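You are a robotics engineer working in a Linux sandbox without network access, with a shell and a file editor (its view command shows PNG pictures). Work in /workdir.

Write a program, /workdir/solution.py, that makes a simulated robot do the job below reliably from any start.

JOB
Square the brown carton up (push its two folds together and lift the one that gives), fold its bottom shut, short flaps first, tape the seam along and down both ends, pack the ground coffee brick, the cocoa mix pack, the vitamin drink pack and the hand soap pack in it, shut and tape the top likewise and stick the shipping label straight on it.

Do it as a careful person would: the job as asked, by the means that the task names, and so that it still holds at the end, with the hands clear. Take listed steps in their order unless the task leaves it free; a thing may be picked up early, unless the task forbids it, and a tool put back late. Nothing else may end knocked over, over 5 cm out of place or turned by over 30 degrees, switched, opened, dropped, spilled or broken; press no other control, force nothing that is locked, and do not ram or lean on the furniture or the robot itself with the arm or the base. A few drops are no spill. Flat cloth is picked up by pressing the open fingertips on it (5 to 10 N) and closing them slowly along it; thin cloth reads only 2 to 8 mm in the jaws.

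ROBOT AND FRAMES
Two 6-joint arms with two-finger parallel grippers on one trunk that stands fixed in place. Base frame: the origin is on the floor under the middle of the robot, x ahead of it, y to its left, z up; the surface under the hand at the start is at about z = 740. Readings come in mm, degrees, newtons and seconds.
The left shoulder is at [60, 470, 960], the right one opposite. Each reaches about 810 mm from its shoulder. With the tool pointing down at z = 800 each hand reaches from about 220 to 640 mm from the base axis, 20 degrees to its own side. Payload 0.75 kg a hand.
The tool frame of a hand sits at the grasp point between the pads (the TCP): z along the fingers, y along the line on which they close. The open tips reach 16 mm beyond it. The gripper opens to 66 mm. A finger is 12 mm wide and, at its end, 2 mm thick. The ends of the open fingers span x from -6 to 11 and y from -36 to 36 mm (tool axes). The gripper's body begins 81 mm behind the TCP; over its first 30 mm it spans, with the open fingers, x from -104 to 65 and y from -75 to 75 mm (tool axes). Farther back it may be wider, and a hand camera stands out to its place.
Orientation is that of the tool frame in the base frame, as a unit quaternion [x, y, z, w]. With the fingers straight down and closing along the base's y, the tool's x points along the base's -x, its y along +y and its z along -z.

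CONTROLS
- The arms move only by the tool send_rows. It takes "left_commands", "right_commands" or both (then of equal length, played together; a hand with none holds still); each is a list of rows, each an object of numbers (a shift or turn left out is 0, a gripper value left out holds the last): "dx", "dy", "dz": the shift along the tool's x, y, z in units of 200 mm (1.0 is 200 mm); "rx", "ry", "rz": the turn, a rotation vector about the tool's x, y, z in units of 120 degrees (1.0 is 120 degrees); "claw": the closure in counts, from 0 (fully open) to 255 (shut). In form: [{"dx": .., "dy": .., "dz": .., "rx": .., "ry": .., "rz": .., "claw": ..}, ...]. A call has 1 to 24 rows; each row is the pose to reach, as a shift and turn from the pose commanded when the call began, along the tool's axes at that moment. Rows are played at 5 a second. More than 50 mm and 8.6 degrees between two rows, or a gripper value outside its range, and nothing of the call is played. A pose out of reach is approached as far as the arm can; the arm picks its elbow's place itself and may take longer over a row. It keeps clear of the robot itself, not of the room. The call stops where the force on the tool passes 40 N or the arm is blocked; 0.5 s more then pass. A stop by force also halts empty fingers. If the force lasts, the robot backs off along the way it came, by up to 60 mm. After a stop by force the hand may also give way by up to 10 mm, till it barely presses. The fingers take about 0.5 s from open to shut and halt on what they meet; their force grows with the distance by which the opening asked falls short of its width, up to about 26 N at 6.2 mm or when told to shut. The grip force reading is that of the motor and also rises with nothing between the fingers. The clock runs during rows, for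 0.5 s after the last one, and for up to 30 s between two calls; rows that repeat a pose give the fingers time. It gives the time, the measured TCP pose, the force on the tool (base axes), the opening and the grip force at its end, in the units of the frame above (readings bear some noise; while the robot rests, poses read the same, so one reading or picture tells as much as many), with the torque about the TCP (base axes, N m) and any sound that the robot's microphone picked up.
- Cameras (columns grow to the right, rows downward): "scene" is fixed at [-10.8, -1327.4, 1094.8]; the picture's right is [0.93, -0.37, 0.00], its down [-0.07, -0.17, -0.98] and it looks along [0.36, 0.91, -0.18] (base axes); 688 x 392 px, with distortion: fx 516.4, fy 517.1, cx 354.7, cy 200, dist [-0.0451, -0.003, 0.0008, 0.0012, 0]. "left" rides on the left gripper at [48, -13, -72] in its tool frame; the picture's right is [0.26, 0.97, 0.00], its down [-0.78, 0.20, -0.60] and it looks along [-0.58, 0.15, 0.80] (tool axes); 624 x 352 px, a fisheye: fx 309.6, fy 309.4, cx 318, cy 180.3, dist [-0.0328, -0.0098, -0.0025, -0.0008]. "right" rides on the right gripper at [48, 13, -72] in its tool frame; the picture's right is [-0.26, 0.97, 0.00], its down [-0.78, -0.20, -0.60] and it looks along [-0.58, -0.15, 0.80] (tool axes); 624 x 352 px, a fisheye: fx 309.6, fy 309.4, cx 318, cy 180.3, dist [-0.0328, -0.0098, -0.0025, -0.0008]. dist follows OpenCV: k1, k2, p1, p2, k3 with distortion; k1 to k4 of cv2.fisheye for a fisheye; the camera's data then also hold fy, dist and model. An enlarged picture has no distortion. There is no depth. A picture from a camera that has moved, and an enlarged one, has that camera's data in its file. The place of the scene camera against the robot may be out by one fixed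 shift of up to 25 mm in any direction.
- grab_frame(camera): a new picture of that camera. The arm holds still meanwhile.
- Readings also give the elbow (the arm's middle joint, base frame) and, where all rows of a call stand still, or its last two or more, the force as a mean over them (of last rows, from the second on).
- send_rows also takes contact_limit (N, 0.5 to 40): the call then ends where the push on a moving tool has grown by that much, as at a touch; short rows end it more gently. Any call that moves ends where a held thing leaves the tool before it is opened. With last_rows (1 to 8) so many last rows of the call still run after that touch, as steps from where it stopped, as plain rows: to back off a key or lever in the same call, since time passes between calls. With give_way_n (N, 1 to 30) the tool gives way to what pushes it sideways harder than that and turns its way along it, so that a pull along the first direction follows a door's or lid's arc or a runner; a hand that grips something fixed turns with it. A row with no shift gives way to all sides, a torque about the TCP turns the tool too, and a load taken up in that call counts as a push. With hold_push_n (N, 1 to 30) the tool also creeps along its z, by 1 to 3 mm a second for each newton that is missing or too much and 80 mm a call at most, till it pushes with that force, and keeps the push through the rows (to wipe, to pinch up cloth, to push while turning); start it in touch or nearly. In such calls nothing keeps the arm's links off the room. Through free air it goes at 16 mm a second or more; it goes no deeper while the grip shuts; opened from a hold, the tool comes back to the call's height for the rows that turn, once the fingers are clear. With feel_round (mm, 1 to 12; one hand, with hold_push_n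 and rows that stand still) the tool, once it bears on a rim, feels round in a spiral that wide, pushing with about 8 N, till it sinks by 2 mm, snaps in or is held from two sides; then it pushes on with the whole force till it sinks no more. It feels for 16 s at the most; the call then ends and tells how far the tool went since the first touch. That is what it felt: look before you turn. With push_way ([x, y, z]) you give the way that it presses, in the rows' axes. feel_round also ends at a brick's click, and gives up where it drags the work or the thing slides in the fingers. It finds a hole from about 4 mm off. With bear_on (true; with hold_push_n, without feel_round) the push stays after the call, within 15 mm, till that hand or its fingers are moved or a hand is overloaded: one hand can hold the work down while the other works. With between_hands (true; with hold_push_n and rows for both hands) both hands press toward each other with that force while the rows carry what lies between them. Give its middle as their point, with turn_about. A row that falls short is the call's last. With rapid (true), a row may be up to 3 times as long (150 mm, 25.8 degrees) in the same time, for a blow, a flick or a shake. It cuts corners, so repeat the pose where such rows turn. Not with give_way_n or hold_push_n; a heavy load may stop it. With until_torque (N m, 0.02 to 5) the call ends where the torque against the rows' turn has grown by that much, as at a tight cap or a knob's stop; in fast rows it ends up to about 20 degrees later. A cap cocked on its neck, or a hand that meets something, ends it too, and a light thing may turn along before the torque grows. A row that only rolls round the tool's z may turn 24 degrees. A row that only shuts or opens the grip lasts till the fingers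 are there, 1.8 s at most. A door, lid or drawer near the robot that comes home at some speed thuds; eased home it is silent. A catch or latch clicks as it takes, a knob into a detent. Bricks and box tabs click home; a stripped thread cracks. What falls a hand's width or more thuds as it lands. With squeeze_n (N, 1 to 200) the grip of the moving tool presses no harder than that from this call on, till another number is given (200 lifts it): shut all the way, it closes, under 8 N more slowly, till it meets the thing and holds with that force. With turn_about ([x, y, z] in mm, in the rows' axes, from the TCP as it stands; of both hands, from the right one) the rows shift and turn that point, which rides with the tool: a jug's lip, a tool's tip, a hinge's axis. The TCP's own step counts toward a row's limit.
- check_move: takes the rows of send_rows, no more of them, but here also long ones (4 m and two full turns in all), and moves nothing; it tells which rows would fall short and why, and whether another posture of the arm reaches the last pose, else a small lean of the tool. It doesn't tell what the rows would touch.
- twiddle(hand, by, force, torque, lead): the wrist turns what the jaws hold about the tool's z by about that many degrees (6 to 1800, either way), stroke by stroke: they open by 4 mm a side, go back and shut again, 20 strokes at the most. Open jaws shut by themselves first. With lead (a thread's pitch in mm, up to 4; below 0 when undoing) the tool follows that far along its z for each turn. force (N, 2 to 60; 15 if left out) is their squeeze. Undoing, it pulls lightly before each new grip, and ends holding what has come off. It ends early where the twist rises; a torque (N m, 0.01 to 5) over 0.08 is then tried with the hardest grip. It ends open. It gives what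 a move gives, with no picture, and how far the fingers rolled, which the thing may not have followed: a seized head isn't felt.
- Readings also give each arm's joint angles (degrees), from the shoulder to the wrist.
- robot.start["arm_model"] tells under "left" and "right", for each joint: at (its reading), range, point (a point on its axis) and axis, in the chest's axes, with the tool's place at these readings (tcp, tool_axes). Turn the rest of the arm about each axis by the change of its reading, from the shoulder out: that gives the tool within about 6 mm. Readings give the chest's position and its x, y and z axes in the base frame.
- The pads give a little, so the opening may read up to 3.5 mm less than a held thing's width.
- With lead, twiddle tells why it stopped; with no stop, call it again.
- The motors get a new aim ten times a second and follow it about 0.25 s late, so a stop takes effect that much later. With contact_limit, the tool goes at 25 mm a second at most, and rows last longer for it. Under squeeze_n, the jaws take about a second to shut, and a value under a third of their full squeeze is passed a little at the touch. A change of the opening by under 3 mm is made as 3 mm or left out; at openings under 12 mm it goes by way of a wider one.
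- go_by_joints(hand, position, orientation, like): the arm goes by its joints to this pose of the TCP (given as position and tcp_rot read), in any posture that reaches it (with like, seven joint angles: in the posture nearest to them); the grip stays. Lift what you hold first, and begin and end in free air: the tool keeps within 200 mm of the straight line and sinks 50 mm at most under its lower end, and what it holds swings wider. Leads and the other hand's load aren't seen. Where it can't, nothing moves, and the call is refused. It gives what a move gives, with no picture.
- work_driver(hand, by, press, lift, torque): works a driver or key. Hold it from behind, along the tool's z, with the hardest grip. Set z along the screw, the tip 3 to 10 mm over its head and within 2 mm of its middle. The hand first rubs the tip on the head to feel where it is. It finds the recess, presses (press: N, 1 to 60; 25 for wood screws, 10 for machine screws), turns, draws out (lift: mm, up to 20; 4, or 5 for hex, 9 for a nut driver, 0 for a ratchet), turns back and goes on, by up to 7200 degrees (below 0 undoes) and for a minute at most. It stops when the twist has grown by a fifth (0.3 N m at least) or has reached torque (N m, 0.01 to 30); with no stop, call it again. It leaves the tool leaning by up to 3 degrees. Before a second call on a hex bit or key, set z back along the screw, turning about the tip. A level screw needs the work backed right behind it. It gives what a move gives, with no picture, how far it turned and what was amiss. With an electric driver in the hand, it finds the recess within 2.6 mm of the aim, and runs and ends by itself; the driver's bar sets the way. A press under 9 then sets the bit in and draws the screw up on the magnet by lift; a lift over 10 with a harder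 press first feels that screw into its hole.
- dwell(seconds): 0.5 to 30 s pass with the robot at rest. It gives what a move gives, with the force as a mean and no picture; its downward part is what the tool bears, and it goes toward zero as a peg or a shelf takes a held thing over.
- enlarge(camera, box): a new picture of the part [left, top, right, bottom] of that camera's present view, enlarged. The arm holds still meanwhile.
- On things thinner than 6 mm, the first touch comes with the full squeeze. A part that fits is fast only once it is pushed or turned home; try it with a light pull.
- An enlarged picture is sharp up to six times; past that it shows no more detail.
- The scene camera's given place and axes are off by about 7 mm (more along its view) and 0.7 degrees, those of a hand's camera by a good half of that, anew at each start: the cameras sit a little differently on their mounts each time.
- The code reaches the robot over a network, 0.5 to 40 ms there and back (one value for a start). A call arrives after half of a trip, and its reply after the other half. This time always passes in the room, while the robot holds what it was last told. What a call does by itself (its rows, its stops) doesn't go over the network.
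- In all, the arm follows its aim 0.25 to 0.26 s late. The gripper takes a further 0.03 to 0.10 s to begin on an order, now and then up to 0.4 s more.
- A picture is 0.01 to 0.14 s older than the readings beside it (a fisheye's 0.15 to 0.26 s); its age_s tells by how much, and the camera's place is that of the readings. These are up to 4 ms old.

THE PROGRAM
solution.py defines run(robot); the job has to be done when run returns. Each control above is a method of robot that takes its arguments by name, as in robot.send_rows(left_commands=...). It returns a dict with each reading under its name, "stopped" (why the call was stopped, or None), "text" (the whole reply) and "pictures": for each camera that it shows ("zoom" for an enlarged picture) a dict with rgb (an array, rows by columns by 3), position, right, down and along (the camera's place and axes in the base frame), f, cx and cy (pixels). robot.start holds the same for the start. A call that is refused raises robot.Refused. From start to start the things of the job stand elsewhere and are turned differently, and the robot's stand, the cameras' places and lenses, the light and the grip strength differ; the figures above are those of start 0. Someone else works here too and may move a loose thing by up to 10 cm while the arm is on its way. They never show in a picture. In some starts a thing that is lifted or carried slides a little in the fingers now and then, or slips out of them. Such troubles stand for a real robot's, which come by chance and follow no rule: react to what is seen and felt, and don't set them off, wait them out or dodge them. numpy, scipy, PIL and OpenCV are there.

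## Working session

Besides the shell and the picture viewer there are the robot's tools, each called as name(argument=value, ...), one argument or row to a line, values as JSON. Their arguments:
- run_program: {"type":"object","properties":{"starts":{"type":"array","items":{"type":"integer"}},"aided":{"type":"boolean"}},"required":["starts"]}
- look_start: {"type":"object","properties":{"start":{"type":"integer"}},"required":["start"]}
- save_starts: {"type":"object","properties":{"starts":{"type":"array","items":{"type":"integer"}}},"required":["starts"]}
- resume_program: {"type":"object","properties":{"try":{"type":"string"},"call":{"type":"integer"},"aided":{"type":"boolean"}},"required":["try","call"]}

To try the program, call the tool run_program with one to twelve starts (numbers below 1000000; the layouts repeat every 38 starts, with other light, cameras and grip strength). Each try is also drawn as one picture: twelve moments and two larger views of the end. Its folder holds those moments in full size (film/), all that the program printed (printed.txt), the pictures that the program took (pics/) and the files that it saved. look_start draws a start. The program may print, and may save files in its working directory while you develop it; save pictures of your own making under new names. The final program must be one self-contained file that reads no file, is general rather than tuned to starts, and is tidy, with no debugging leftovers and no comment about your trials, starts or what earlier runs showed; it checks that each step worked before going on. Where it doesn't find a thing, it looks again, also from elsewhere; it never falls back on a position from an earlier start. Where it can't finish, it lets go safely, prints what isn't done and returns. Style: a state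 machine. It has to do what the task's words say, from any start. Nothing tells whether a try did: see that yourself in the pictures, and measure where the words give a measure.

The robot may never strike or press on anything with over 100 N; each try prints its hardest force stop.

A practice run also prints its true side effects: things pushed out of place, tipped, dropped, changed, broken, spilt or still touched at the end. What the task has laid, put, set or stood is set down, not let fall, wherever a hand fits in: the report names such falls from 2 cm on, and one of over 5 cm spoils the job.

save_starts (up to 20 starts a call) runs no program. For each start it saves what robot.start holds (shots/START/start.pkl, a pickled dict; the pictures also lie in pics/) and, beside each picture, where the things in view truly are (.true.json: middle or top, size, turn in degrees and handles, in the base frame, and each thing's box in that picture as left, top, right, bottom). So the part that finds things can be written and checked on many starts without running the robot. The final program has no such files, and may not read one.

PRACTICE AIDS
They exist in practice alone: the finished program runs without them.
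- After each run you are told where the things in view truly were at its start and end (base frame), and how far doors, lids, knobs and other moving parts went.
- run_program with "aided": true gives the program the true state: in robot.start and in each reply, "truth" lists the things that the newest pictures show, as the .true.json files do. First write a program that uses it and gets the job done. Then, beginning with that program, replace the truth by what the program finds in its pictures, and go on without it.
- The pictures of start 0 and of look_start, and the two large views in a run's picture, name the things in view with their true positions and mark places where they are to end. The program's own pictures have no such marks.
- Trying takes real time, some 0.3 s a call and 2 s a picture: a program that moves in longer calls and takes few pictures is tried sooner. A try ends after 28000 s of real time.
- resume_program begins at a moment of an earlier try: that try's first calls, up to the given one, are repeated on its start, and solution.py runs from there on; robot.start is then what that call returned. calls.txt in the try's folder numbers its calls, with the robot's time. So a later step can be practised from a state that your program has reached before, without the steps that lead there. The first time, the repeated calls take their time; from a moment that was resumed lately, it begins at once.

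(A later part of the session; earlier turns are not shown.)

```bash
cd /workdir && cat src/e_ways.py src/f_job.py
```

```text
# ---------------------------------------------------------------------------------------------
# The poses of the hands for each piece of work
# ---------------------------------------------------------------------------------------------

END = vec(0, 0, 16)         # the end of the shut fingers, in the tool's frame
EDGE = vec(8.5, 0, 16)      # its edge on the camera's side


def toward_shoulder(side, point):
    return unit((SHOULDER[side] - point) * (1, 1, 0))


def pack_grip(pack, flip, lean, offset):
    """A hand's pose on a pack, in the pack's frame. With a lean above zero the housing hangs low."""
    return pose(R=rot(Z, flip)) @ pose((offset, 0, pack.size[2] - 3), leant(-X, lean, X))


def top_press(side, point, lean, azimuth=0):
    """The shut fingers press on a level face, leant toward their shoulder with the camera's side down."""
    home = rot(Z, azimuth) @ toward_shoulder(side, point)
    return placed(point, leant(home, lean, home), EDGE)


def drag_ways(side, points):
    return [[top_press(side, point, lean, azimuth) for point in points]
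            for lean, azimuth in ((16, 0), (32, 0), (25, 40), (25, -40))]


def turning_points(first, last):
    """Where the hands press to turn the flat carton, in its frame: the left near its rim, the right beside it."""
    across = rot(Z, -first.values[2] - wrap(last.values[2] - first.values[2]) / 2) @ Y
    left = vec(Carton.WIDTH / 2, 0, 8) + across / (np.abs(across[:2]) / (150, 98)).max()
    return {LEFT: left, RIGHT: left - 190 * across}


def fixed_fold_stop(carton, wall, gap=0):
    """The left fingers at the fold that stays on the table; they lean out of the rising wall's way."""
    lean, height = (np.interp(wall, (45, 62, 75, 90), values) for values in ((20, 27, 35, 44), (3, 5, 14, 28)))
    along = -Carton.LENGTH / 2 - gap + np.interp(wall, (62, 90), (0, -4))
    return carton.frame() @ placed(vec(along, 0, height), leant(-X, lean, X), EDGE)


def rising_fold_push(carton, wall, gap=0):
    """The right fingers in the fold that gives; toward the end they lean over it."""
    s, c = sincos(wall)
    point = vec(Carton.LENGTH / 2 + Carton.WIDTH * c + gap, 0,
                Carton.BOARD + Carton.WIDTH * s - np.interp(wall, (2, 25), (2.3, 3)))
    return carton.frame() @ placed(point, leant(X, np.interp(wall, (35, 62, 75, 90), (19, 3, -12, -22)), -X), EDGE)


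def flap_pinch(carton, flap, angle, jaws, point, R):
    """A hand's pose on a flap at an angle, with the jaws set for a flap at another; point and R are in the flap's frame."""
    return pose(at(carton.flap(flap, angle), point), carton.flap(flap, jaws)[:3, :3] @ R)


def quarter_turn_way(carton, standing, lean, rise):
    """The right hand comes to the lying tube's upper bottom flap, lifts it by rise and stands it up.

    The tube's long side stays level, so that its weight does not twist it in the jaws.
    """
    straight, bent = (flap_pinch(carton, Carton.LEFT_FLAP, angle, -20, 54 * Z, leant(-X, lean, -X)) for angle in (0, -20))
    end = standing.flap(Carton.RIGHT_FLAP, -10) @ inv(carton.flap(Carton.LEFT_FLAP, -20)) @ bent
    grip, corners = inv(standing.frame()) @ end, at(inv(end), skin(standing.boxes(), 500))
    lying = bent @ inv(grip)
    spin, tip = wrap(standing.values[2] - yaw_of(lying)), math.degrees(math.atan2(lying[2, 1], lying[2, 2]))
    way = [shift(backed(straight, 48), 8 * Z), backed(straight, 30), straight, bent]
    for t in np.linspace(0, 1, 11):
        M = pose(bent[:3, 3] + t * (end - bent)[:3, 3], rot(Z, yaw_of(lying) + t * spin) @ rot(X, (1 - t) * tip) @ grip[:3, :3])
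        way.append(shift(M, (TABLE + rise - at(M, corners)[:, 2].min()) * Z))
    return way + [end]


def long_flap_pinch(carton, side, angle=None):
    """The hand pinches its long flap. It leans outward, to leave room for the other hand."""
    flap = Carton.LONG_FLAP[side]
    angle = carton.values[flap] if angle is None else angle
    return flap_pinch(carton, flap, angle, min(angle, -14), 58 * Z, leant(X, 20, X) if side == LEFT else leant(X, 5, -X))


def short_flap_pinch(carton, flap, angle):
    left = X if flap == Carton.FAR else -X
    return flap_pinch(carton, flap, angle, max(angle, 8), 18 * left + 67 * Z, leant(-left, 16, -left))


def short_flap_press(carton, flap, angle, lean, opening):
    """The outer finger's pad lies on a short flap."""
    left = X if flap == Carton.FAR else -X
    fingertip = END + opening / 2 * Y * (-1 if flap == Carton.FAR else 1)
    place = at(carton.flap(flap, angle), 16 * left + 52 * Z)
    return placed(place, carton.flap(flap, lean)[:3, :3] @ leant(-left, 16, -left), fingertip)


def short_flaps_hold(carton):
    """The open left hand comes down on both short flaps: a fingertip on the far one, a finger's back on the near."""
    R = rot(X, -15) @ leant(-X, 30, -Y)
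    fingertip = END + 34 * Y * np.sign(R[0, 1])
    return [carton.mouth() @ placed(vec(a, 36, z), R, fingertip) for a, z in ((58, 85), (58, 45), (54, 15), (47, -2))]


def long_flap_push(carton, side, angle):
    """The shut fingers push a long flap from outside."""
    R, along = (rot(Y, -15) @ leant(Y, 40, -Y), 45) if side == LEFT else (leant(-Y, 45, Y), 35)
    return placed(at(carton.flap(Carton.LONG_FLAP[side], angle), (along, -5, 58)), carton.mouth()[:3, :3] @ R, END)


def seam_span(carton, height):
    """The open left hand has a fingertip on each long flap."""
    return carton.mouth() @ placed(vec(-62, 0, height), rot(Z, -20) @ leant(-X, 38, -X), END)


def side_hold(carton, height):
    """The left hand presses on its long flap, out of the tape gun's way."""
    return carton.mouth() @ placed(vec(20, 52, height), leant(Y, 40, -Y), END)


GUN_GRIP = pose((-182, 34, -10), leant(-X, 30, X))
TAPE_WAY = ((150, 40, 85), (145, -48, 85), (120, 30, 85), (0, 13, 77), (-130, 13, 66), (-125, -50, 36))


def gun_at(carton, along, height, tilt):
    """The gun's pose with its roller on the seam's line and its handle raised by tilt from the near side."""
    return carton.mouth() @ pose((along, 0, height), rot(Y, tilt) @ rot(X, 90))


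def half_turn_way(carton, side):
    """An open hand's fingertips come to a long wall, roll the carton over close above the table, and leave.

    Only the pads hold by friction, so the fingers stay nearly level.
    """
    outward, above, below = SIGN[side] * Y, 67, 112

    def clamp(roll, lift, gap=0):
        s, c = sincos(roll)
        height = 114 * s + max(below * c, -above * c) + lift
        tip = outward * (Carton.WIDTH / 2 + Carton.BOARD + gap + 1.5 * abs(c))
        axis = pose(height * Z, rot(Y, roll + (0 if side == LEFT else 20)))
        return carton.frame() @ axis @ placed(tip, leant(outward, 90 - 10 * c, Z), TIP)

    return [clamp(0, 30, 30), clamp(0, 0, 6), clamp(0, 0)] + [clamp(roll, 30) for roll in range(0, 181, 20)] + \
        [clamp(180, 2), clamp(180, 5, 15), clamp(180, 50, 45)]


def packing_way(carton, pack, grip):
    """The left hand's poses that bring a pack in over the left flap, and to its quarter of the floor.

    The hand leans toward the carton's middle, where there is room for it, and the pack with it.
    """
    end, row = pack.quarter
    turn = rot(Z, 0 if grip[0, 0] * end > 0 else 180)

    def hand(aside, height, roll):
        edge = vec(0, -row * pack.size[1] / 2, 0)
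        place = vec(end * 50, aside, Carton.FLOOR + height) + edge
        return carton.frame() @ pose(place, rot(X, row * roll)) @ pose(-edge, turn) @ grip

    return [hand(20 + row * 15, 185, 6), hand(row * 18, 95, 12), hand(row * 36, 30, 18), hand(row * 38, 7, 18)]


def label_hand(place, along, height, pitch):
    """The left fingertips on the label's end, at (along, height) in the frame of a label that lies flat."""
    return place @ placed(vec(along, 0, height), rot(Y, pitch) @ aim(X, -Y), TIP)


def peeling_way(feeder):
    """The jaws come nearly level over the label's free end, and draw it off upward."""
    return [label_hand(feeder.label_place(), *stage)
            for stage in ((-85, 14, 15), (-67, 6, 15), (-40, 0, 15), (-43, 14, 20), (-55, 50, 24), (-65, 115, 24))]


def sticking_way(place):
    """The label's hanging end touches first, and the rest of it is laid down toward the hand."""
    return [label_hand(place, along, height, 24) for along, height in ((-12, 90), (-14, 58), (-24, 38), (-33, 20), (-39, 5))]


def label_press(place, along, across):
    return top_press(RIGHT, at(place, (along, across, 0)), 14, 25)


# ---------------------------------------------------------------------------------------------
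# What the robot knows of its workplace, and how it looks about
# ---------------------------------------------------------------------------------------------

# Joint angles (left, right) from which the hands' cameras look over the table, with well varied wrists.
SURVEY = (((14, 10, 110, 46, 37, 152), (49, 36, 64, 8, 73, 136)),
          ((52, 35, 67, -8, 71, 103), (-11, 9, 111, 36, 55, 132)),
          ((43, 41, 59, 29, 96, -8), (-38, 27, 99, 50, 107, 11)),
          ((2, -16, 147, 71, 57, -27), (42, 7, 109, 37, 50, 17)),
          ((74, 34, 81, -67, 93, -102), (47, 19, 104, -58, 92, -82)),
          ((65, 17, 97, -53, 23, -106), (37, -33, 160, -86, 37, -17)),
          ((17, 37, 65, 64, 102, 57), (36, 30, 73, 37, 82, 0)),
          ((15, 5, 85, 0, 85, 15), (-8, 0, 85, 0, 80, -8)))
FITS = 0.45     # the share of a silhouette that has to lie on edges
REST = vec(12, 0, 88, 0, 88, 12)
PLATFORM = 182, 835     # the front and top of what the arms are mounted on
FURNITURE = [box(np.eye(4), (-400, 1500), (-1500, 1500), (TABLE - 200, TABLE)),
             box(np.eye(4), (-400, PLATFORM[0]), (-700, 700), (775, PLATFORM[1]))]


class Workplace:
    """The things on the table, and the means to get about between them and to measure them."""

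    def __init__(self, robot):
        self.rig = Rig(robot)
        self.carton, self.gun, self.feeder = Carton(), Gun(), Feeder()
        self.packs = [Pack("ground coffee brick", "yellow", (100, 52, 40), (1, -1)),
                      Pack("cocoa mix pack", "purple", (95, 52, 36), (-1, 1)),
                      Pack("vitamin drink pack", "orange", (85, 45, 30), (1, 1)),
                      Pack("hand soap pack", "green", (70, 45, 30), (-1, -1))]
        self.near_edge = self.left_edge = None
        self.leaflet, self.seen = [], set()

    def things(self):
        return [self.carton, self.gun, self.feeder] + [pack for pack in self.packs if not pack.packed()]

    def obstacles(self, *ignored):
        ignored += tuple(arm.held.thing for arm in self.rig.arms.values() if arm.held)
        return FURNITURE + self.leaflet + [b for thing in self.things() if thing in self.seen and thing not in ignored
                                           for b in thing.boxes()]

    def approach(self, side, ways, opening=None, step=36):
        """Travels to the beginning of the handiest of some ways, and returns that way."""
        hand, options = skin(hand_boxes(np.eye(4), SHUT), 40), []
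        for way in ways:
            if found := self.rig[side].posture_for(way):
                room = min(clearance(at(M, hand), FURNITURE[1:], 15) for M in way)
                options.append((found[0] + 10 * (15 - room), found[1], way))
        trouble = Trouble(f"the {side} arm cannot reach {ways[0][-1][:3, 3].round() if ways else 'its work'}")
        for _, q, way in sorted(options, key=lambda option: option[0])[:4]:
            try:
                self.rig.travel(side, q, self.obstacles(), opening, step)
                return way
            except Stopped:
                raise
            except Trouble as failure:
                trouble = failure
        raise trouble

    def rest(self, *sides):
        for side in sides:
            if np.abs(self.rig[side].goal_q - REST).max() > 1:
                self.rig.travel(side, REST, self.obstacles())

    def gaze(self, side, points, offsets):
        """Brings a hand's camera to one of the offsets from some points, with as many of them in view as can be."""
        arm, mount = self.rig[side], nominal_mount(side)
        body, obstacles = skin(arm.body(OPEN), 40), self.obstacles() + self.rig[other(side)].boxes()
        fingers, options = finger_boxes(inv(mount), OPEN, 4), []
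        for offset, roll, tilt in itertools.product(offsets, range(0, 360, 30), (-14, -4)):
            camera = pose(points.mean(0) + offset, aim(-offset, rot(Z, roll) @ X) @ rot(X, tilt))
            local, M = at(inv(camera), points), camera @ inv(mount)
            shown = (np.abs(np.arctan2(local[:, :2], local[:, 2:])) < (0.9, 0.55)).all(1) & ~hidden(0 * Z, local, fingers)
            if reach(side, M) < 575 and clearance(at(M, body), obstacles, 30) > 25 and arm.posture_for([M]):
                options.append((shown.mean(), M))
        most = max((share for share, _ in options), default=0)
        self.approach(side, [[M] for share, M in options if share > most - 0.1], OPEN)

    def look(self, *sides):
        self.rig.call("dwell", seconds=0.5)
        return [View(self.rig.picture(side), self.rig, side) for side in sides]

    def measure(self, thing, views, radii=(12, 7, 4, 3), **options):
        """Fits a thing to the views. Returns the share of its silhouette that lies on their edges."""
        screens = [b for o in self.things() if o.name != thing.name and o in self.seen for b in o.boxes()]
        on_edges, in_view = fit(views, [thing], radii, screens, **options).get(thing, (0, 0))
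        self.support = on_edges, in_view #DEV
        return on_edges / max(in_view, 25)

    def locate(self, thing, side):
        """Looks for a thing that lies on the table: where it was last seen, then from higher up and round about."""
        last, middle = thing.values.copy(), thing.middle()
        height = 300 if thing is self.carton else 220
        for aside, more in ((0 * X, 0), (0 * X, 110), (110 * Y, 60), (-110 * Y, 60), (-110 * X, 60), (110 * X, 60)):
            target = middle + aside
            home = toward_shoulder(side, target)
            self.gaze(side, thing.landmarks() + aside, [(height + more) * unit(Z + slant * home) for slant in (0.15, 0.5, 0.9)])
            views = self.look(side)
            match = find(thing, views, area_round(target, 340 if thing is self.carton else 260), self.backdrop())
            if abs(wrap(thing.values[2] - last[2])) > 90 and thing.period == 180:
                thing.values = thing.reversed().values
            if match > 0.4 and self.measure(thing, views) > FITS:
                self.seen.add(thing)
                thing.sure = True
                return
            thing.values = last.copy()
        raise Trouble(f"the {thing.name} is not to be seen")

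    def inspect(self, *guesses):
        """Measures the opened carton's place and folds from two sides. Guesses are other shapes that it may have."""
        carton, results = self.carton, []
        home = toward_shoulder(RIGHT, carton.mouth()[:3, 3])
        for distance, slants in ((390, (0.7, 0.5)), (450, (0.3, 0.5, 1))):
            views = []
            for asides in ((20, 35), (-20, -35)):
                self.gaze(RIGHT, carton.landmarks(), [distance * unit(Z + slant * rot(Z, aside) @ home)
                                                      for aside in asides for slant in slants])
                views += self.look(RIGHT)
            for moved in (False, True):
                for shape in (carton, *guesses):
                    twin = shape.changed(search(shape, views) if moved else shape.values)
                    share = self.measure(twin, views, (30, 20, 12, 7, 4, 3), plain=0.15)
                    results.append((share - 0.05 * (shape is not carton), twin))
                share, twin = max(results, key=lambda result: result[0])
                if share > (FITS if moved else FITS + 0.15):
                    carton.values, carton.stance = twin.values, twin.stance
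                    self.share = share #DEV
                    return
        raise Trouble("the carton is not to be seen as it should be")

    def tape_gaps(self):
        """The stretches of the tape's track on which the right camera finds a gap, also from a second side."""
        carton, gaps = self.carton, []
        far, near = ([(end, 0, z) for z in (-10, -27, -43)] for end in (114, -114))
        stretches = {"far end": (far, ((80, 120), [-190], (40, 90, 140)), ((60, 110), [-120], (170, 220))),
                     "near end": (near, ((-90, -140), [-170], (90, 140, 190)), ((-80, -130), (-40, 40), (200, 250))),
                     "seam": ([(along, 0, 2) for along in range(-99, 100, 18)],
                              ((-60, 0), (-100, -160), [300]), ((-150, 120), (0, -60), [260]))}
        for name, (track, *viewpoints) in stretches.items():
            mouth, shown = carton.mouth(), np.zeros(len(track), bool)
            face = np.concatenate([at(mouth, np.add(track, (0, aside, 0))) for aside in (-55, 0, 55)])
            for offsets in viewpoints:
                self.gaze(RIGHT, face, [mouth[:3, :3] @ offset for offset in itertools.product(*offsets)])
                views, twin = self.look(RIGHT), carton.changed(carton.values)
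                self.measure(twin, views, plain=0.15)
                shown |= tape_shows(views[0], at(twin.mouth(), track), mouth[:3, 1])
                if shown.all():
                    break
            else:
                gaps.append(name)
        return gaps

    def look_inside(self):
        """Notes which packs show on the open carton's floor."""
        carton = self.carton
        floor = at(carton.frame(), list(itertools.product(range(-100, 101, 5), range(-65, 66, 5), [40])))
        self.gaze(RIGHT, floor[::13], [vec(x, y, 320) for x in (0, -30) for y in (0, -30)])
        view = self.look(RIGHT)[0]
        pixels = view.project(floor[view.sees(floor, carton.boxes())])
        print("   inside", np.round([25 * sample(view.tint(pack.tint), pixels).sum() / pack.size[0] / pack.size[1] for pack in self.packs], 1)) #DEV
        for pack in (pack for pack in self.packs if not pack.sure):
            inside = 25 * sample(view.tint(pack.tint), pixels).sum() > 0.2 * pack.size[0] * pack.size[1]
            pack.floor = TABLE + Carton.FLOOR * inside

    def backdrop(self):
        return self.leaflet + [box(pose((740, 0, TABLE)), (0, 500), span(2000), span(100))]

    def learn_colours(self, views, carton=None):
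        for arm in self.rig.arms.values():
            arm.card = card_chroma([view for view in views if view.arm is arm], carton)
        for view in views:
            view.tints.clear()

    def survey(self):
        """Finds everything, and learns the errors of the arms and cameras from how the views agree."""
        rig, carton, views = self.rig, self.carton, []
        for postures in SURVEY:
            rig.swing({side: [vec(*q)] for side, q in zip(SIDES, postures)})
            views += self.look(*SIDES)
        self.learn_colours(views)
        if find(carton, views, WHOLE_TABLE) < 0.3:
            raise Trouble("the carton is not to be seen")
        fit(views, [carton], (40, 30, 20, 12, 7, 4), calibrate=True)
        self.learn_colours(views, carton)
        carton.values = max((carton, carton.reversed()), key=lambda twin: slit_darkness(twin, views)).values
        self.near_edge, self.left_edge, self.leaflet = table_limits(views)
        self.seen, taken = {carton}, self.backdrop()
        for thing in self.things()[1:]:
            if find(thing, views, WHOLE_TABLE, taken) > 0.25:
                self.seen.add(thing)
                taken += grown(thing.boxes(), 15)
        self.feeder.values[2] = wrap(self.feeder.values[2], 180)
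        fit(views, [thing for thing in self.things() if thing in self.seen - {self.gun}], (12, 8, 5, 3, 3), calibrate=True)
        for thing in self.things():
            side = RIGHT if thing is self.gun else LEFT
            thing.sure = thing in self.seen
            if not thing.sure:
                thing.values[:2] = SHOULDER[side][:2] + (400, -200 if side == LEFT else -100)
            if not thing.sure or thing is self.gun:
                self.locate(thing, side)
```

```bash
cd /workdir && cat src/h_skills.py
```

```text
# ---------------------------------------------------------------------------------------------
# Handling
# ---------------------------------------------------------------------------------------------

class Worker(Planner):
    """The pieces of handwork that the job is made of."""

    def withdraw(self, sides, back=25, up=30, step=15):
        """Takes hands off what they touch."""
        for side in sides:
            self.rig[side].exert()
        self.rig.move({side: self.reachable(side, shift(backed(self.rig[side].goal(), back), up * Z)) for side in sides}, step)

    def reachable(self, side, M):
        """M, or, if the arm would be stretched there, a pose that is nearer to the shoulder."""
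        return shift(M, max(0, reach(side, M) - 585) * 1.1 * toward_shoulder(side, M[:3, 3]))

    def free_hand(self, side):
        """After trouble: takes a hand out of the work. It keeps only a pack, the gun or the label."""
        arm = self.rig[side]
        held = arm.held
        arm.exert()
        if held and arm.width < held.thing.grasp[0]:
            held.release()
        elif held and held.thing is self.carton:
            self.rig.move({side: shift(arm.goal(), (TABLE - skin(held.boxes(), 500)[:, 2].min()) * Z)}, 10)
            held.release()
        if not arm.held:
            self.rig.grip(side, arm.width + 20, 3, squeeze_n=FULL_SQUEEZE)
        if clearance(skin(arm.boxes()), self.obstacles()[1:] + self.rig[other(side)].boxes()) < 40 or arm.goal()[2, 3] < TABLE + 80:
            self.withdraw([side], *((0, 110) if arm.held else (55, 30)), step=10)

    def drag(self, options, force):
        """Presses the shut fingers on something and slides it along, each hand by the handiest of its ways."""
        rig = self.rig
        ways = {side: self.approach(side, [[shift(way[0], 25 * Z)] + way for way in options[side]], SHUT)[1:]
                for side in options}
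        rig.settle(*ways)
        rig.move({side: way[0] for side, way in ways.items()}, 9)
        for side in ways:
            rig[side].exert(-force * Z, EDGE)
        rig.stay(ways)
        rig.move({side: way[1:] for side, way in ways.items()}, 13)
        self.withdraw(ways, 0, 35)

    def nudge(self, pack):
        side, way = self.nudge_plan(pack)
        self.rest(other(side))
        self.drag({side: [way]}, 6)
        pack.values[:2] += (way[1] - way[0])[:2, 3]
        pack.sure = False
        if side == RIGHT:
            self.rest(RIGHT)

    def take(self, thing, grip):
        """Picks a pack or the gun up. Returns False if it no longer lies where it was seen."""
        rig, side, last = self.rig, thing.hand, thing.values.copy()
        self.approach(side, [[backed(thing.frame() @ grip, 50), thing.frame() @ grip]], thing.opening)
        thing.sure = False
        if self.measure(thing, self.look(side), (14, 8, 4, 3)) < FITS or norm(thing.values - last) > 12:
            thing.values = last
            return False
        M = thing.frame() @ grip
        rig.move({side: backed(M, 27)}, 15)
        rig.settle(side)
        rig.move({side: M}, 9)
        miss = at(inv(rig[side].tool()), M[:3, 3]) * (1, 0, 1)
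        rig.grip(side, SHUT, squeeze_n=thing.squeeze)
        if not rig[side].grasps(thing):
            raise Trouble(f"the {thing.name} is not in the jaws")
        rig[side].held = Held(thing, rig[side], pose(miss) @ inv(grip))
        rig.move({side: self.reachable(side, shift(M, 55 * Z))}, 10)
        return True

    def set_down(self, thing, M, height=55):
        """Lowers a thing in the hand till its frame is at M, and lets go of it."""
        rig, side = self.rig, thing.hand
        held = rig[side].held
        self.approach(side, [[shift(held.hand_for(M), height * Z), held.hand_for(M)]], step=28)
        rig.settle(side)
        if self.measure(held, self.look(side), (12, 7, 4, 3)) < FITS:
            held.values[:] = 0
        rig.move({side: shift(held.hand_for(M), 15 * Z)}, 15)
        rig.settle(side)
        rig.move({side: shift(held.hand_for(M), -Z)}, 6)
        held.release()
        rig.grip(side, thing.opening, 3, squeeze_n=FULL_SQUEEZE)
        self.withdraw([side], 50, 0)

    def meet_folds(self, wall, higher):
        """Brings the fingertips to the lying carton's two folds. At a flat one, the table tells the height."""
        rig, carton = self.rig, self.carton

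        def hands(gap, height=0.0):
            return {LEFT: shift(fixed_fold_stop(carton, wall, gap), height * Z),
                    RIGHT: shift(rising_fold_push(carton, wall, gap), height * Z)}

        for side in SIDES:
            later = [M for hand, M in squaring_ways(carton) if hand == side]
            self.approach(side, [[hands(16, 30)[side], hands(0)[side]] + later[1:]], SHUT)
        rig.move(hands(10, 7), 12)
        rig.settle(*SIDES)
        if carton.stance == "flat":
            for side in SIDES:
                rig[side].exert(-3 * Z, EDGE)
            rig.move({LEFT: hands(6)[LEFT], RIGHT: hands(6, -4.5)[RIGHT]}, 4)
            higher += rig[RIGHT].lag()[2] - 1.5
            rig[RIGHT].exert()
            rig.move({RIGHT: hands(5, higher)[RIGHT]}, 3)
            rig.settle(RIGHT, within=0.8, along=Z)
        rig.move({LEFT: hands(0)[LEFT], RIGHT: hands(0, higher)[RIGHT]}, 3)

    def push_open(self, first):
        """Pushes the folds together and lifts the one that gives, till the walls stand upright."""
        rig, carton = self.rig, self.carton

        def squeeze(wall, share=1.0):
            push = share * np.interp(wall, (7, 14, 25, 45, 90), (16, 13, 9, 5, 3)) * carton.frame()[:3, 0]
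            rig[LEFT].exert(push - np.interp(wall, (25, 62), (3, 0)) * Z, EDGE)
            rig[RIGHT].exert(-push - np.interp(wall, (45, 90), (0, 8)) * Z, EDGE)

        def apart():
            return norm(at(rig[LEFT].tool(), EDGE) - at(rig[RIGHT].tool(), EDGE))

        def go(*walls, step=7):
            rig.move({LEFT: [fixed_fold_stop(carton, wall) for wall in walls],
                      RIGHT: [rising_fold_push(carton, wall) for wall in walls]}, step)

        for share in (0.5, 1):
            squeeze(first, share)
            rig.stay(SIDES, 2)
        before = apart()
        for wall in (wall for wall in (7, 14, 25, 35, 45, 54, 62, 69, 75, 83, 90) if wall > first + 3):
            squeeze(wall)
            go(wall)
            if wall == 35 and first < 10 and apart() > before - 7:
                go(20, 4, step=12)
                raise Trouble("the carton did not open")
        carton.stance, carton.values[Carton.WALL] = "tube", 90

    def lean_over(self):
        """Leans the walls over as far as they go, so that they spring back to about square."""
        rig, carton = self.rig, self.carton
        rig[LEFT].exert()
        rig[RIGHT].exert(-10 * Z - 2 * carton.frame()[:3, 0], EDGE)
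        rig.move({LEFT: fixed_fold_stop(carton, 90, 35), RIGHT: rising_fold_push(carton, 96)}, 12)
        self.rest(LEFT)
        rig.move({RIGHT: [rising_fold_push(carton, wall) for wall in (105, 115, 125, 137)]}, 11)
        rig[RIGHT].exert(-4 * Z, EDGE)
        rig.move({RIGHT: [rising_fold_push(carton, wall) for wall in (125, 112, 100, 90)]}, 11)
        rig[RIGHT].exert()
        rig.move({RIGHT: [shift(rising_fold_push(carton, 85, gap), up * Z) for gap, up in ((3, 4), (14, 14), (30, 45))]}, 7)
        carton.values[Carton.WALL] = 84

    def pinch(self, poses):
        """Shuts the jaws on flaps, and moves the hands to where the flaps lie flat in the jaws."""
        self.rig.stay(poses, 2, dict.fromkeys(poses, SHUT), squeeze_n=FULL_SQUEEZE)
        self.rig.move(poses, 7)
        for side in poses:
            if not self.rig[side].grasps(self.carton):
                raise Trouble(f"the {side} hand has no flap in its jaws")

    def quarter_turn(self):
        """Lifts the lying tube by its upper bottom flap, and stands it on its top flaps."""
        rig, carton, arm = self.rig, self.carton, self.rig[RIGHT]
        standing = carton.moved(self.closing_spot, "upturned", flaps=(0, 0, 0, -8))
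        self.rest(LEFT)
        for rise in (55, 125):
            ways = [quarter_turn_way(carton, standing, lean, rise) for lean in (20, 10, 30)]
            outline = at(inv(ways[0][-1]), skin(standing.boxes(), 40))
            if min(clearance(at(M, outline), self.obstacles(carton)[2:], 30) for M in ways[0][5:-1]) > 20:
                break
        way = self.approach(RIGHT, ways, 50)
        end = way[-1]
        rig.move({RIGHT: way[1:3]}, 12)
        self.pinch({RIGHT: way[3]})
        carton.stance, carton.values = standing.stance, standing.values
        arm.held = Held(carton, arm, inv(end) @ carton.frame())
        rig.move({RIGHT: way[4]}, 12)
        rig.move({RIGHT: way[5:-1] + [shift(end, 45 * Z)]}, 24, 5)
        rig.settle(RIGHT)
        rig.move({RIGHT: [shift(end, 15 * Z), shift(end, -2 * Z)]}, 7)
        rig.grip(RIGHT, 44, 3)
        arm.held = None
        self.withdraw([RIGHT], 60, 0)

    def spread_at(self, spot):
        """Takes the standing carton by both long flaps, draws it to a spot, trues it up and spreads those flaps."""
        rig, carton = self.rig, self.carton
        stages = [carton.moved(carton.values[:3] + share * (spot - carton.values[:3])) for share in np.linspace(0, 1, 5)]
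        if carton.stance == "upturned":
            stages += [carton.moved(spot, wall=wall) for wall in (90 + 10 * np.sign(90 - carton.values[Carton.WALL]), 90)]
        ways = {}
        for side in SIDES:
            angle = min(carton.values[Carton.LONG_FLAP[side]], -14)
            ways[side] = [long_flap_pinch(carton, side)] + [long_flap_pinch(stage, side, angle) for stage in stages]
            ways[side] += [long_flap_pinch(stages[-1], side, spread) for spread in (-45, -60, -75, -55, -36)]
            self.approach(side, [[backed(ways[side][0], 50)] + ways[side]], 44)
        rig.settle(*SIDES)
        rig.move({side: way[0] for side, way in ways.items()}, 12)
        self.pinch({side: way[1] for side, way in ways.items()})
        rig.move({side: way[2:] for side, way in ways.items()}, 12)
        carton.values = np.r_[stages[-1].values[:Carton.LEFT_FLAP], -35, -35]
        rig.stay(SIDES, 3, dict.fromkeys(SIDES, 40))
        self.withdraw(SIDES, 55, 0)

    def fold_short(self, flap):
        """Bends a short flap inward in the jaws, then presses it well past level so that it stays low."""
        rig, carton, arm = self.rig, self.carton, self.rig[RIGHT]
        first = max(carton.values[flap], 8)
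        start = short_flap_pinch(carton, flap, carton.values[flap])
        bends = [short_flap_pinch(carton, flap, angle) for angle in np.linspace(first, 60, 4)]
        stages = np.array([(61, 58, 14), (61, 58, 14), (64, 57, 16), (68, 55, 20), (72, 51, 26), (76, 45, 33), (81, 37, 40),
                           (87, 28, 46), (94, 19, 50), (102, 13, 50), (110, 8, 50), (117, 6, 50), (124, 5, 50), (124, 5, 50)])
        presses = [short_flap_press(carton, flap, *stage) for stage in stages]
        leaves = [shift(short_flap_press(carton, flap, bend, 5, 50), up * Z) for bend, up in ((100, 10), (90, 105))]
        self.approach(RIGHT, [[backed(start, 45), start] + bends + presses], 60)
        rig.move({RIGHT: start}, 12)
        self.pinch({RIGHT: bends[0]})
        rig.move({RIGHT: bends[1:]}, 8)
        arm.exert(-3 * Z, END)
        rig.play({RIGHT: arm.follow(presses, arm.goal_q)}, {RIGHT: list(stages[:, 2])})
        arm.exert()
        rig.move({RIGHT: leaves}, 15)
        carton.values[flap] = 75

    def fold_long(self, side):
        """Pushes a long flap down from outside, and keeps it down."""
        rig, carton, flap = self.rig, self.carton, Carton.LONG_FLAP[side]
        outward = SIGN[side] * carton.mouth()[:3, 1]
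        way = [long_flap_push(carton, side, angle) for angle in np.linspace(carton.values[flap] - 6, 90, 9)]
        self.approach(side, [[shift(way[0], 30 * outward)] + way], SHUT)
        rig.move({side: way[:-3]}, 8)
        rig[side].exert(-4 * Z - 3 * outward, END)
        rig.move({side: way[-3:-1]}, 6)
        rig[side].exert(-9 * Z, END)
        rig.move({side: way[-1]}, 5)
        print("   lag", side, rig[side].lag().round()) #DEV
        if rig[side].lag()[2] > 14:
            raise Trouble(f"the {side} long flap does not go down")
        carton.values[flap] = 90

    def hold_shorts(self):
        rig, carton = self.rig, self.carton
        way = self.approach(LEFT, [short_flaps_hold(carton)], OPEN)
        rig.move({LEFT: way[1]}, 14)
        for force, M in ((4, way[2]), (8, way[3])):
            rig[LEFT].exert(-force * Z, END)
            rig.move({LEFT: M}, 6)
        carton.values[[Carton.FAR, Carton.NEAR]] = 95

    def span_seam(self):
        """The left hand holds both long flaps down."""
        rig, carton = self.rig, self.carton
        way = self.approach(LEFT, [[seam_span(carton, height) for height in (75, 55, 3)]], OPEN)
        rig.move({LEFT: way[1]}, 12)
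        rig[LEFT].exert(-14 * Z, END)
        rig.move({LEFT: way[2]}, 7)
        print("   lag span", rig[LEFT].lag().round()) #DEV
        if rig[LEFT].lag()[2] > 12:
            raise Trouble("the long flaps do not go down")
        carton.values[Carton.FAR:] = 90

    def leave_flap(self, side):
        self.rig[side].exert()
        aside = (15 if side == LEFT else -70) * self.carton.mouth()[:3, 1]
        self.rig.move({side: shift(self.rig[side].goal(), aside + 75 * Z)}, 14)

    def roll(self, push, *places, step=8):
        """Moves the gun's roller through places (along, height, tilt) while it presses (along, up)."""
        arm, mouth = self.rig[RIGHT], self.carton.mouth()
        arm.exert(mouth[:3, :3] @ vec(push[0], 0, push[1]), arm.held.in_tool()[:3, 3])
        self.rig.move({RIGHT: [arm.held.hand_for(gun_at(self.carton, *place)) for place in places]}, step, 3)

    def aim_gun(self, place):
        """The gun pivots in the jaws. The left camera shows how far the roller is off the seam by that."""
        rig, held = self.rig, self.rig[RIGHT].held
        across = np.arange(-80.0, 81)
        band = np.stack(np.meshgrid(np.arange(-16, 5, 4), [-9], across, indexing="ij"), -1).reshape(6, -1, 3)
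        for _ in range(5):
            self.roll((0, 0), place, step=10)
            rig.settle(RIGHT, within=3)
            view = self.look(LEFT)[0]
            profile = sample(view.tint("tape"), view.project(at(held.frame(), band))).mean(0)
            match = np.convolve(profile, np.repeat((-1, 1, -1), (8, 48, 8)) / 48, "same")
            aside = across[match.argmax()] if match.max() > 0.3 else 0
            print("   aim", aside) #DEV
            held.values[4] += math.degrees(aside / norm(GUN_GRIP[:3, 3]))
            if match.max() > 0.5 and abs(aside) < 6:
                return
        raise Trouble("the gun's roller is not to be seen")

    def tape_far_end(self):
        """Draws the tape up the far wall and onto the flaps, which the left hand holds down."""
        rig, carton, held = self.rig, self.carton, self.rig[RIGHT].held
        twin = carton.changed(carton.values)
        self.measure(twin, self.look(LEFT), (20, 12, 7, 4, 3), plain=0.5)
        carton.values[:3] = twin.values[:3]
        held.values[4] = -8
        self.approach(RIGHT, [[held.hand_for(gun_at(carton, *place)) for place in TAPE_WAY]], step=24)
        self.aim_gun((140, 32, 85))
        self.roll((0, 0), (145, 0, 85), (145, -48, 85), step=15)
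        rig.settle(RIGHT, within=3)
        self.roll((-4, 0), (114, -48, 85), step=6)
        self.roll((-4, 1), (114, -8, 85), step=5)
        self.roll((-2, 1), (118, 8, 85), (120, 30, 85), step=6)
        self.aim_gun((98, 32, 84))
        self.roll((-1, -4), (92, 12, 83), (65, 10, 82), step=6)
        held.taken = held.taken @ pose((at(inv(carton.mouth()), held.frame()[:3, 3])[2] - 13) * X)

    def tape_near_end(self):
        """The left hand steps aside. The roller goes over the near edge, presses it, and goes down the wall."""
        rig, carton = self.rig, self.carton
        self.withdraw([LEFT], 25, 25)
        way = self.approach(LEFT, [[side_hold(carton, 30), side_hold(carton, 3)]], SHUT)
        rig[LEFT].exert(-14 * Z, END)
        rig.move({LEFT: way[1]}, 7)
        lowest = at(carton.mouth(), (-125, 0, -50))
        tilt = np.clip(math.degrees(math.atan2(PLATFORM[1] - lowest[2], lowest[0] - PLATFORM[0])), 27, 40)
        self.roll((-1, -4), (0, 9, 77), (-112, 9, 68), step=10)
        self.roll((-1, -2), (-128, 9, 66), step=4)
        self.roll((0, 0), (-142, 6, 62), (-140, -5, 42), step=7)
        self.roll((4, 0), (-121, -5, 40), step=6)
        self.roll((0, 0), (-138, -5, 40), (-138, -11, tilt), step=8)
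        self.roll((6, 0), (-118, -11, tilt), step=6)
        self.roll((6, -1), (-118, -46, tilt), step=4)
        self.roll((4, 0), (-124, -50, 58), step=5)
        self.roll((0, 0), (-140, -35, 58), (-150, 80, 50), step=15)
        self.withdraw([LEFT], 40, 30)

    def half_turn(self):
        """Both hands press on the long walls, lift the carton, roll it over and set it on its taped bottom."""
        rig, carton = self.rig, self.carton
        turned = carton.moved(carton.values[:3], "upright", 180 - carton.values[Carton.WALL], [0] * 4)
        ways = {side: half_turn_way(carton, side) for side in SIDES}

        def go(first, last, step):
            rig.move({side: way[first:last] for side, way in ways.items()}, step, 4.5)

        for side in SIDES:
            self.approach(side, [ways[side]], OPEN)
        go(1, 2, 10)
        rig.settle(*SIDES)
        for side in SIDES:
            rig[side].exert(-10 * SIGN[side] * carton.mouth()[:3, 1], TIP)
        go(2, 3, 2)
        go(3, -3, 10)
        go(-3, -2, 6)
        carton.stance, carton.values = turned.stance, turned.values
        for side in SIDES:
            rig[side].exert()
        go(-2, None, 10)

    def stow(self, pack):
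        """Lowers the pack in the left hand into the carton, and lets go of it close over the floor."""
        rig, arm = self.rig, self.rig[LEFT]
        held = arm.held
        self.approach(LEFT, [packing_way(self.carton, pack, inv(held.in_tool()))], step=28)
        rig.settle(LEFT)
        if self.measure(held, self.look(LEFT), (12, 7, 4, 3)) < FITS:
            held.values[:] = 0
        way = packing_way(self.carton, pack, inv(held.in_tool()))
        rig.move({LEFT: way[1]}, 14)
        rig.settle(LEFT)
        rig.move({LEFT: way[2:]}, 9)
        held.release()
        pack.floor = TABLE + Carton.FLOOR
        rig.grip(LEFT, pack.size[1] + 7, 3, squeeze_n=FULL_SQUEEZE)
        rig.move({LEFT: [backed(way[-1], 25)] + way[1::-1]}, 14)

    def peel_label(self):
        rig, arm, feeder = self.rig, self.rig[LEFT], self.feeder
        way = self.approach(LEFT, [peeling_way(feeder)], 40)
        rig.move({LEFT: way[1]}, 9)
        rig.settle(LEFT)
        rig.move({LEFT: way[2]}, 6)
        miss = at(inv(arm.tool()), way[2][:3, 3]) * (1, 0, 1)
        rig.grip(LEFT, SHUT, 3, squeeze_n=FULL_SQUEEZE)
        rig.move({LEFT: way[3:]}, 7)
        feeder.has_label = False
        arm.held = Held(Label(feeder.label_place(), (14, 6)), arm, pose(miss) @ inv(label_hand(np.eye(4), -40, 0, 0)))

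    def lay_label(self):
        """Lays the label down. The right hand holds it while the finger under it is drawn out."""
        rig, arm, place = self.rig, self.rig[LEFT], self.carton.label_place()
        arm.held.values *= (1, 0, 1, 0, 1, 0)
        way = [arm.held.hand_for(M @ inv(label_hand(np.eye(4), -40, 0, 0))) for M in sticking_way(place)]
        rig.move({LEFT: way[0]}, 10)
        rig.settle(LEFT)
        rig.move({LEFT: way[1:-1]}, 8)
        rig.settle(LEFT)
        rig.move({LEFT: way[-1]}, 4)
        arm.held = None
        self.dab_label([(30, 0)], 10)
        leaves = [shift(way[-1], place[:3, :3] @ vec(along, 0, up)) for along, up in ((-2, 7), (-30, 9), (-50, 25), (-70, 70))]
        rig.move({LEFT: leaves[0]}, 3, openings={LEFT: 14})
        rig.move({LEFT: leaves[1]}, 4)
        rig.move({LEFT: leaves[2:]}, 10)

    def dab_label(self, points, force):
        """The right hand presses on points of the label, one after the other, and stays on the last."""
        rig, place = self.rig, self.carton.label_place()
        presses = [label_press(place, *point) for point in points]
        if not rig[RIGHT].forces:
            self.approach(RIGHT, [[shift(presses[0], 30 * Z)] + presses], SHUT)
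        for M in presses:
            rig[RIGHT].exert()
            rig.move({RIGHT: [shift(rig[RIGHT].goal(), 16 * Z), shift(M, 16 * Z), M]}, 12)
            rig[RIGHT].exert(-force * Z, EDGE)
            rig.stay([RIGHT], 2)
```

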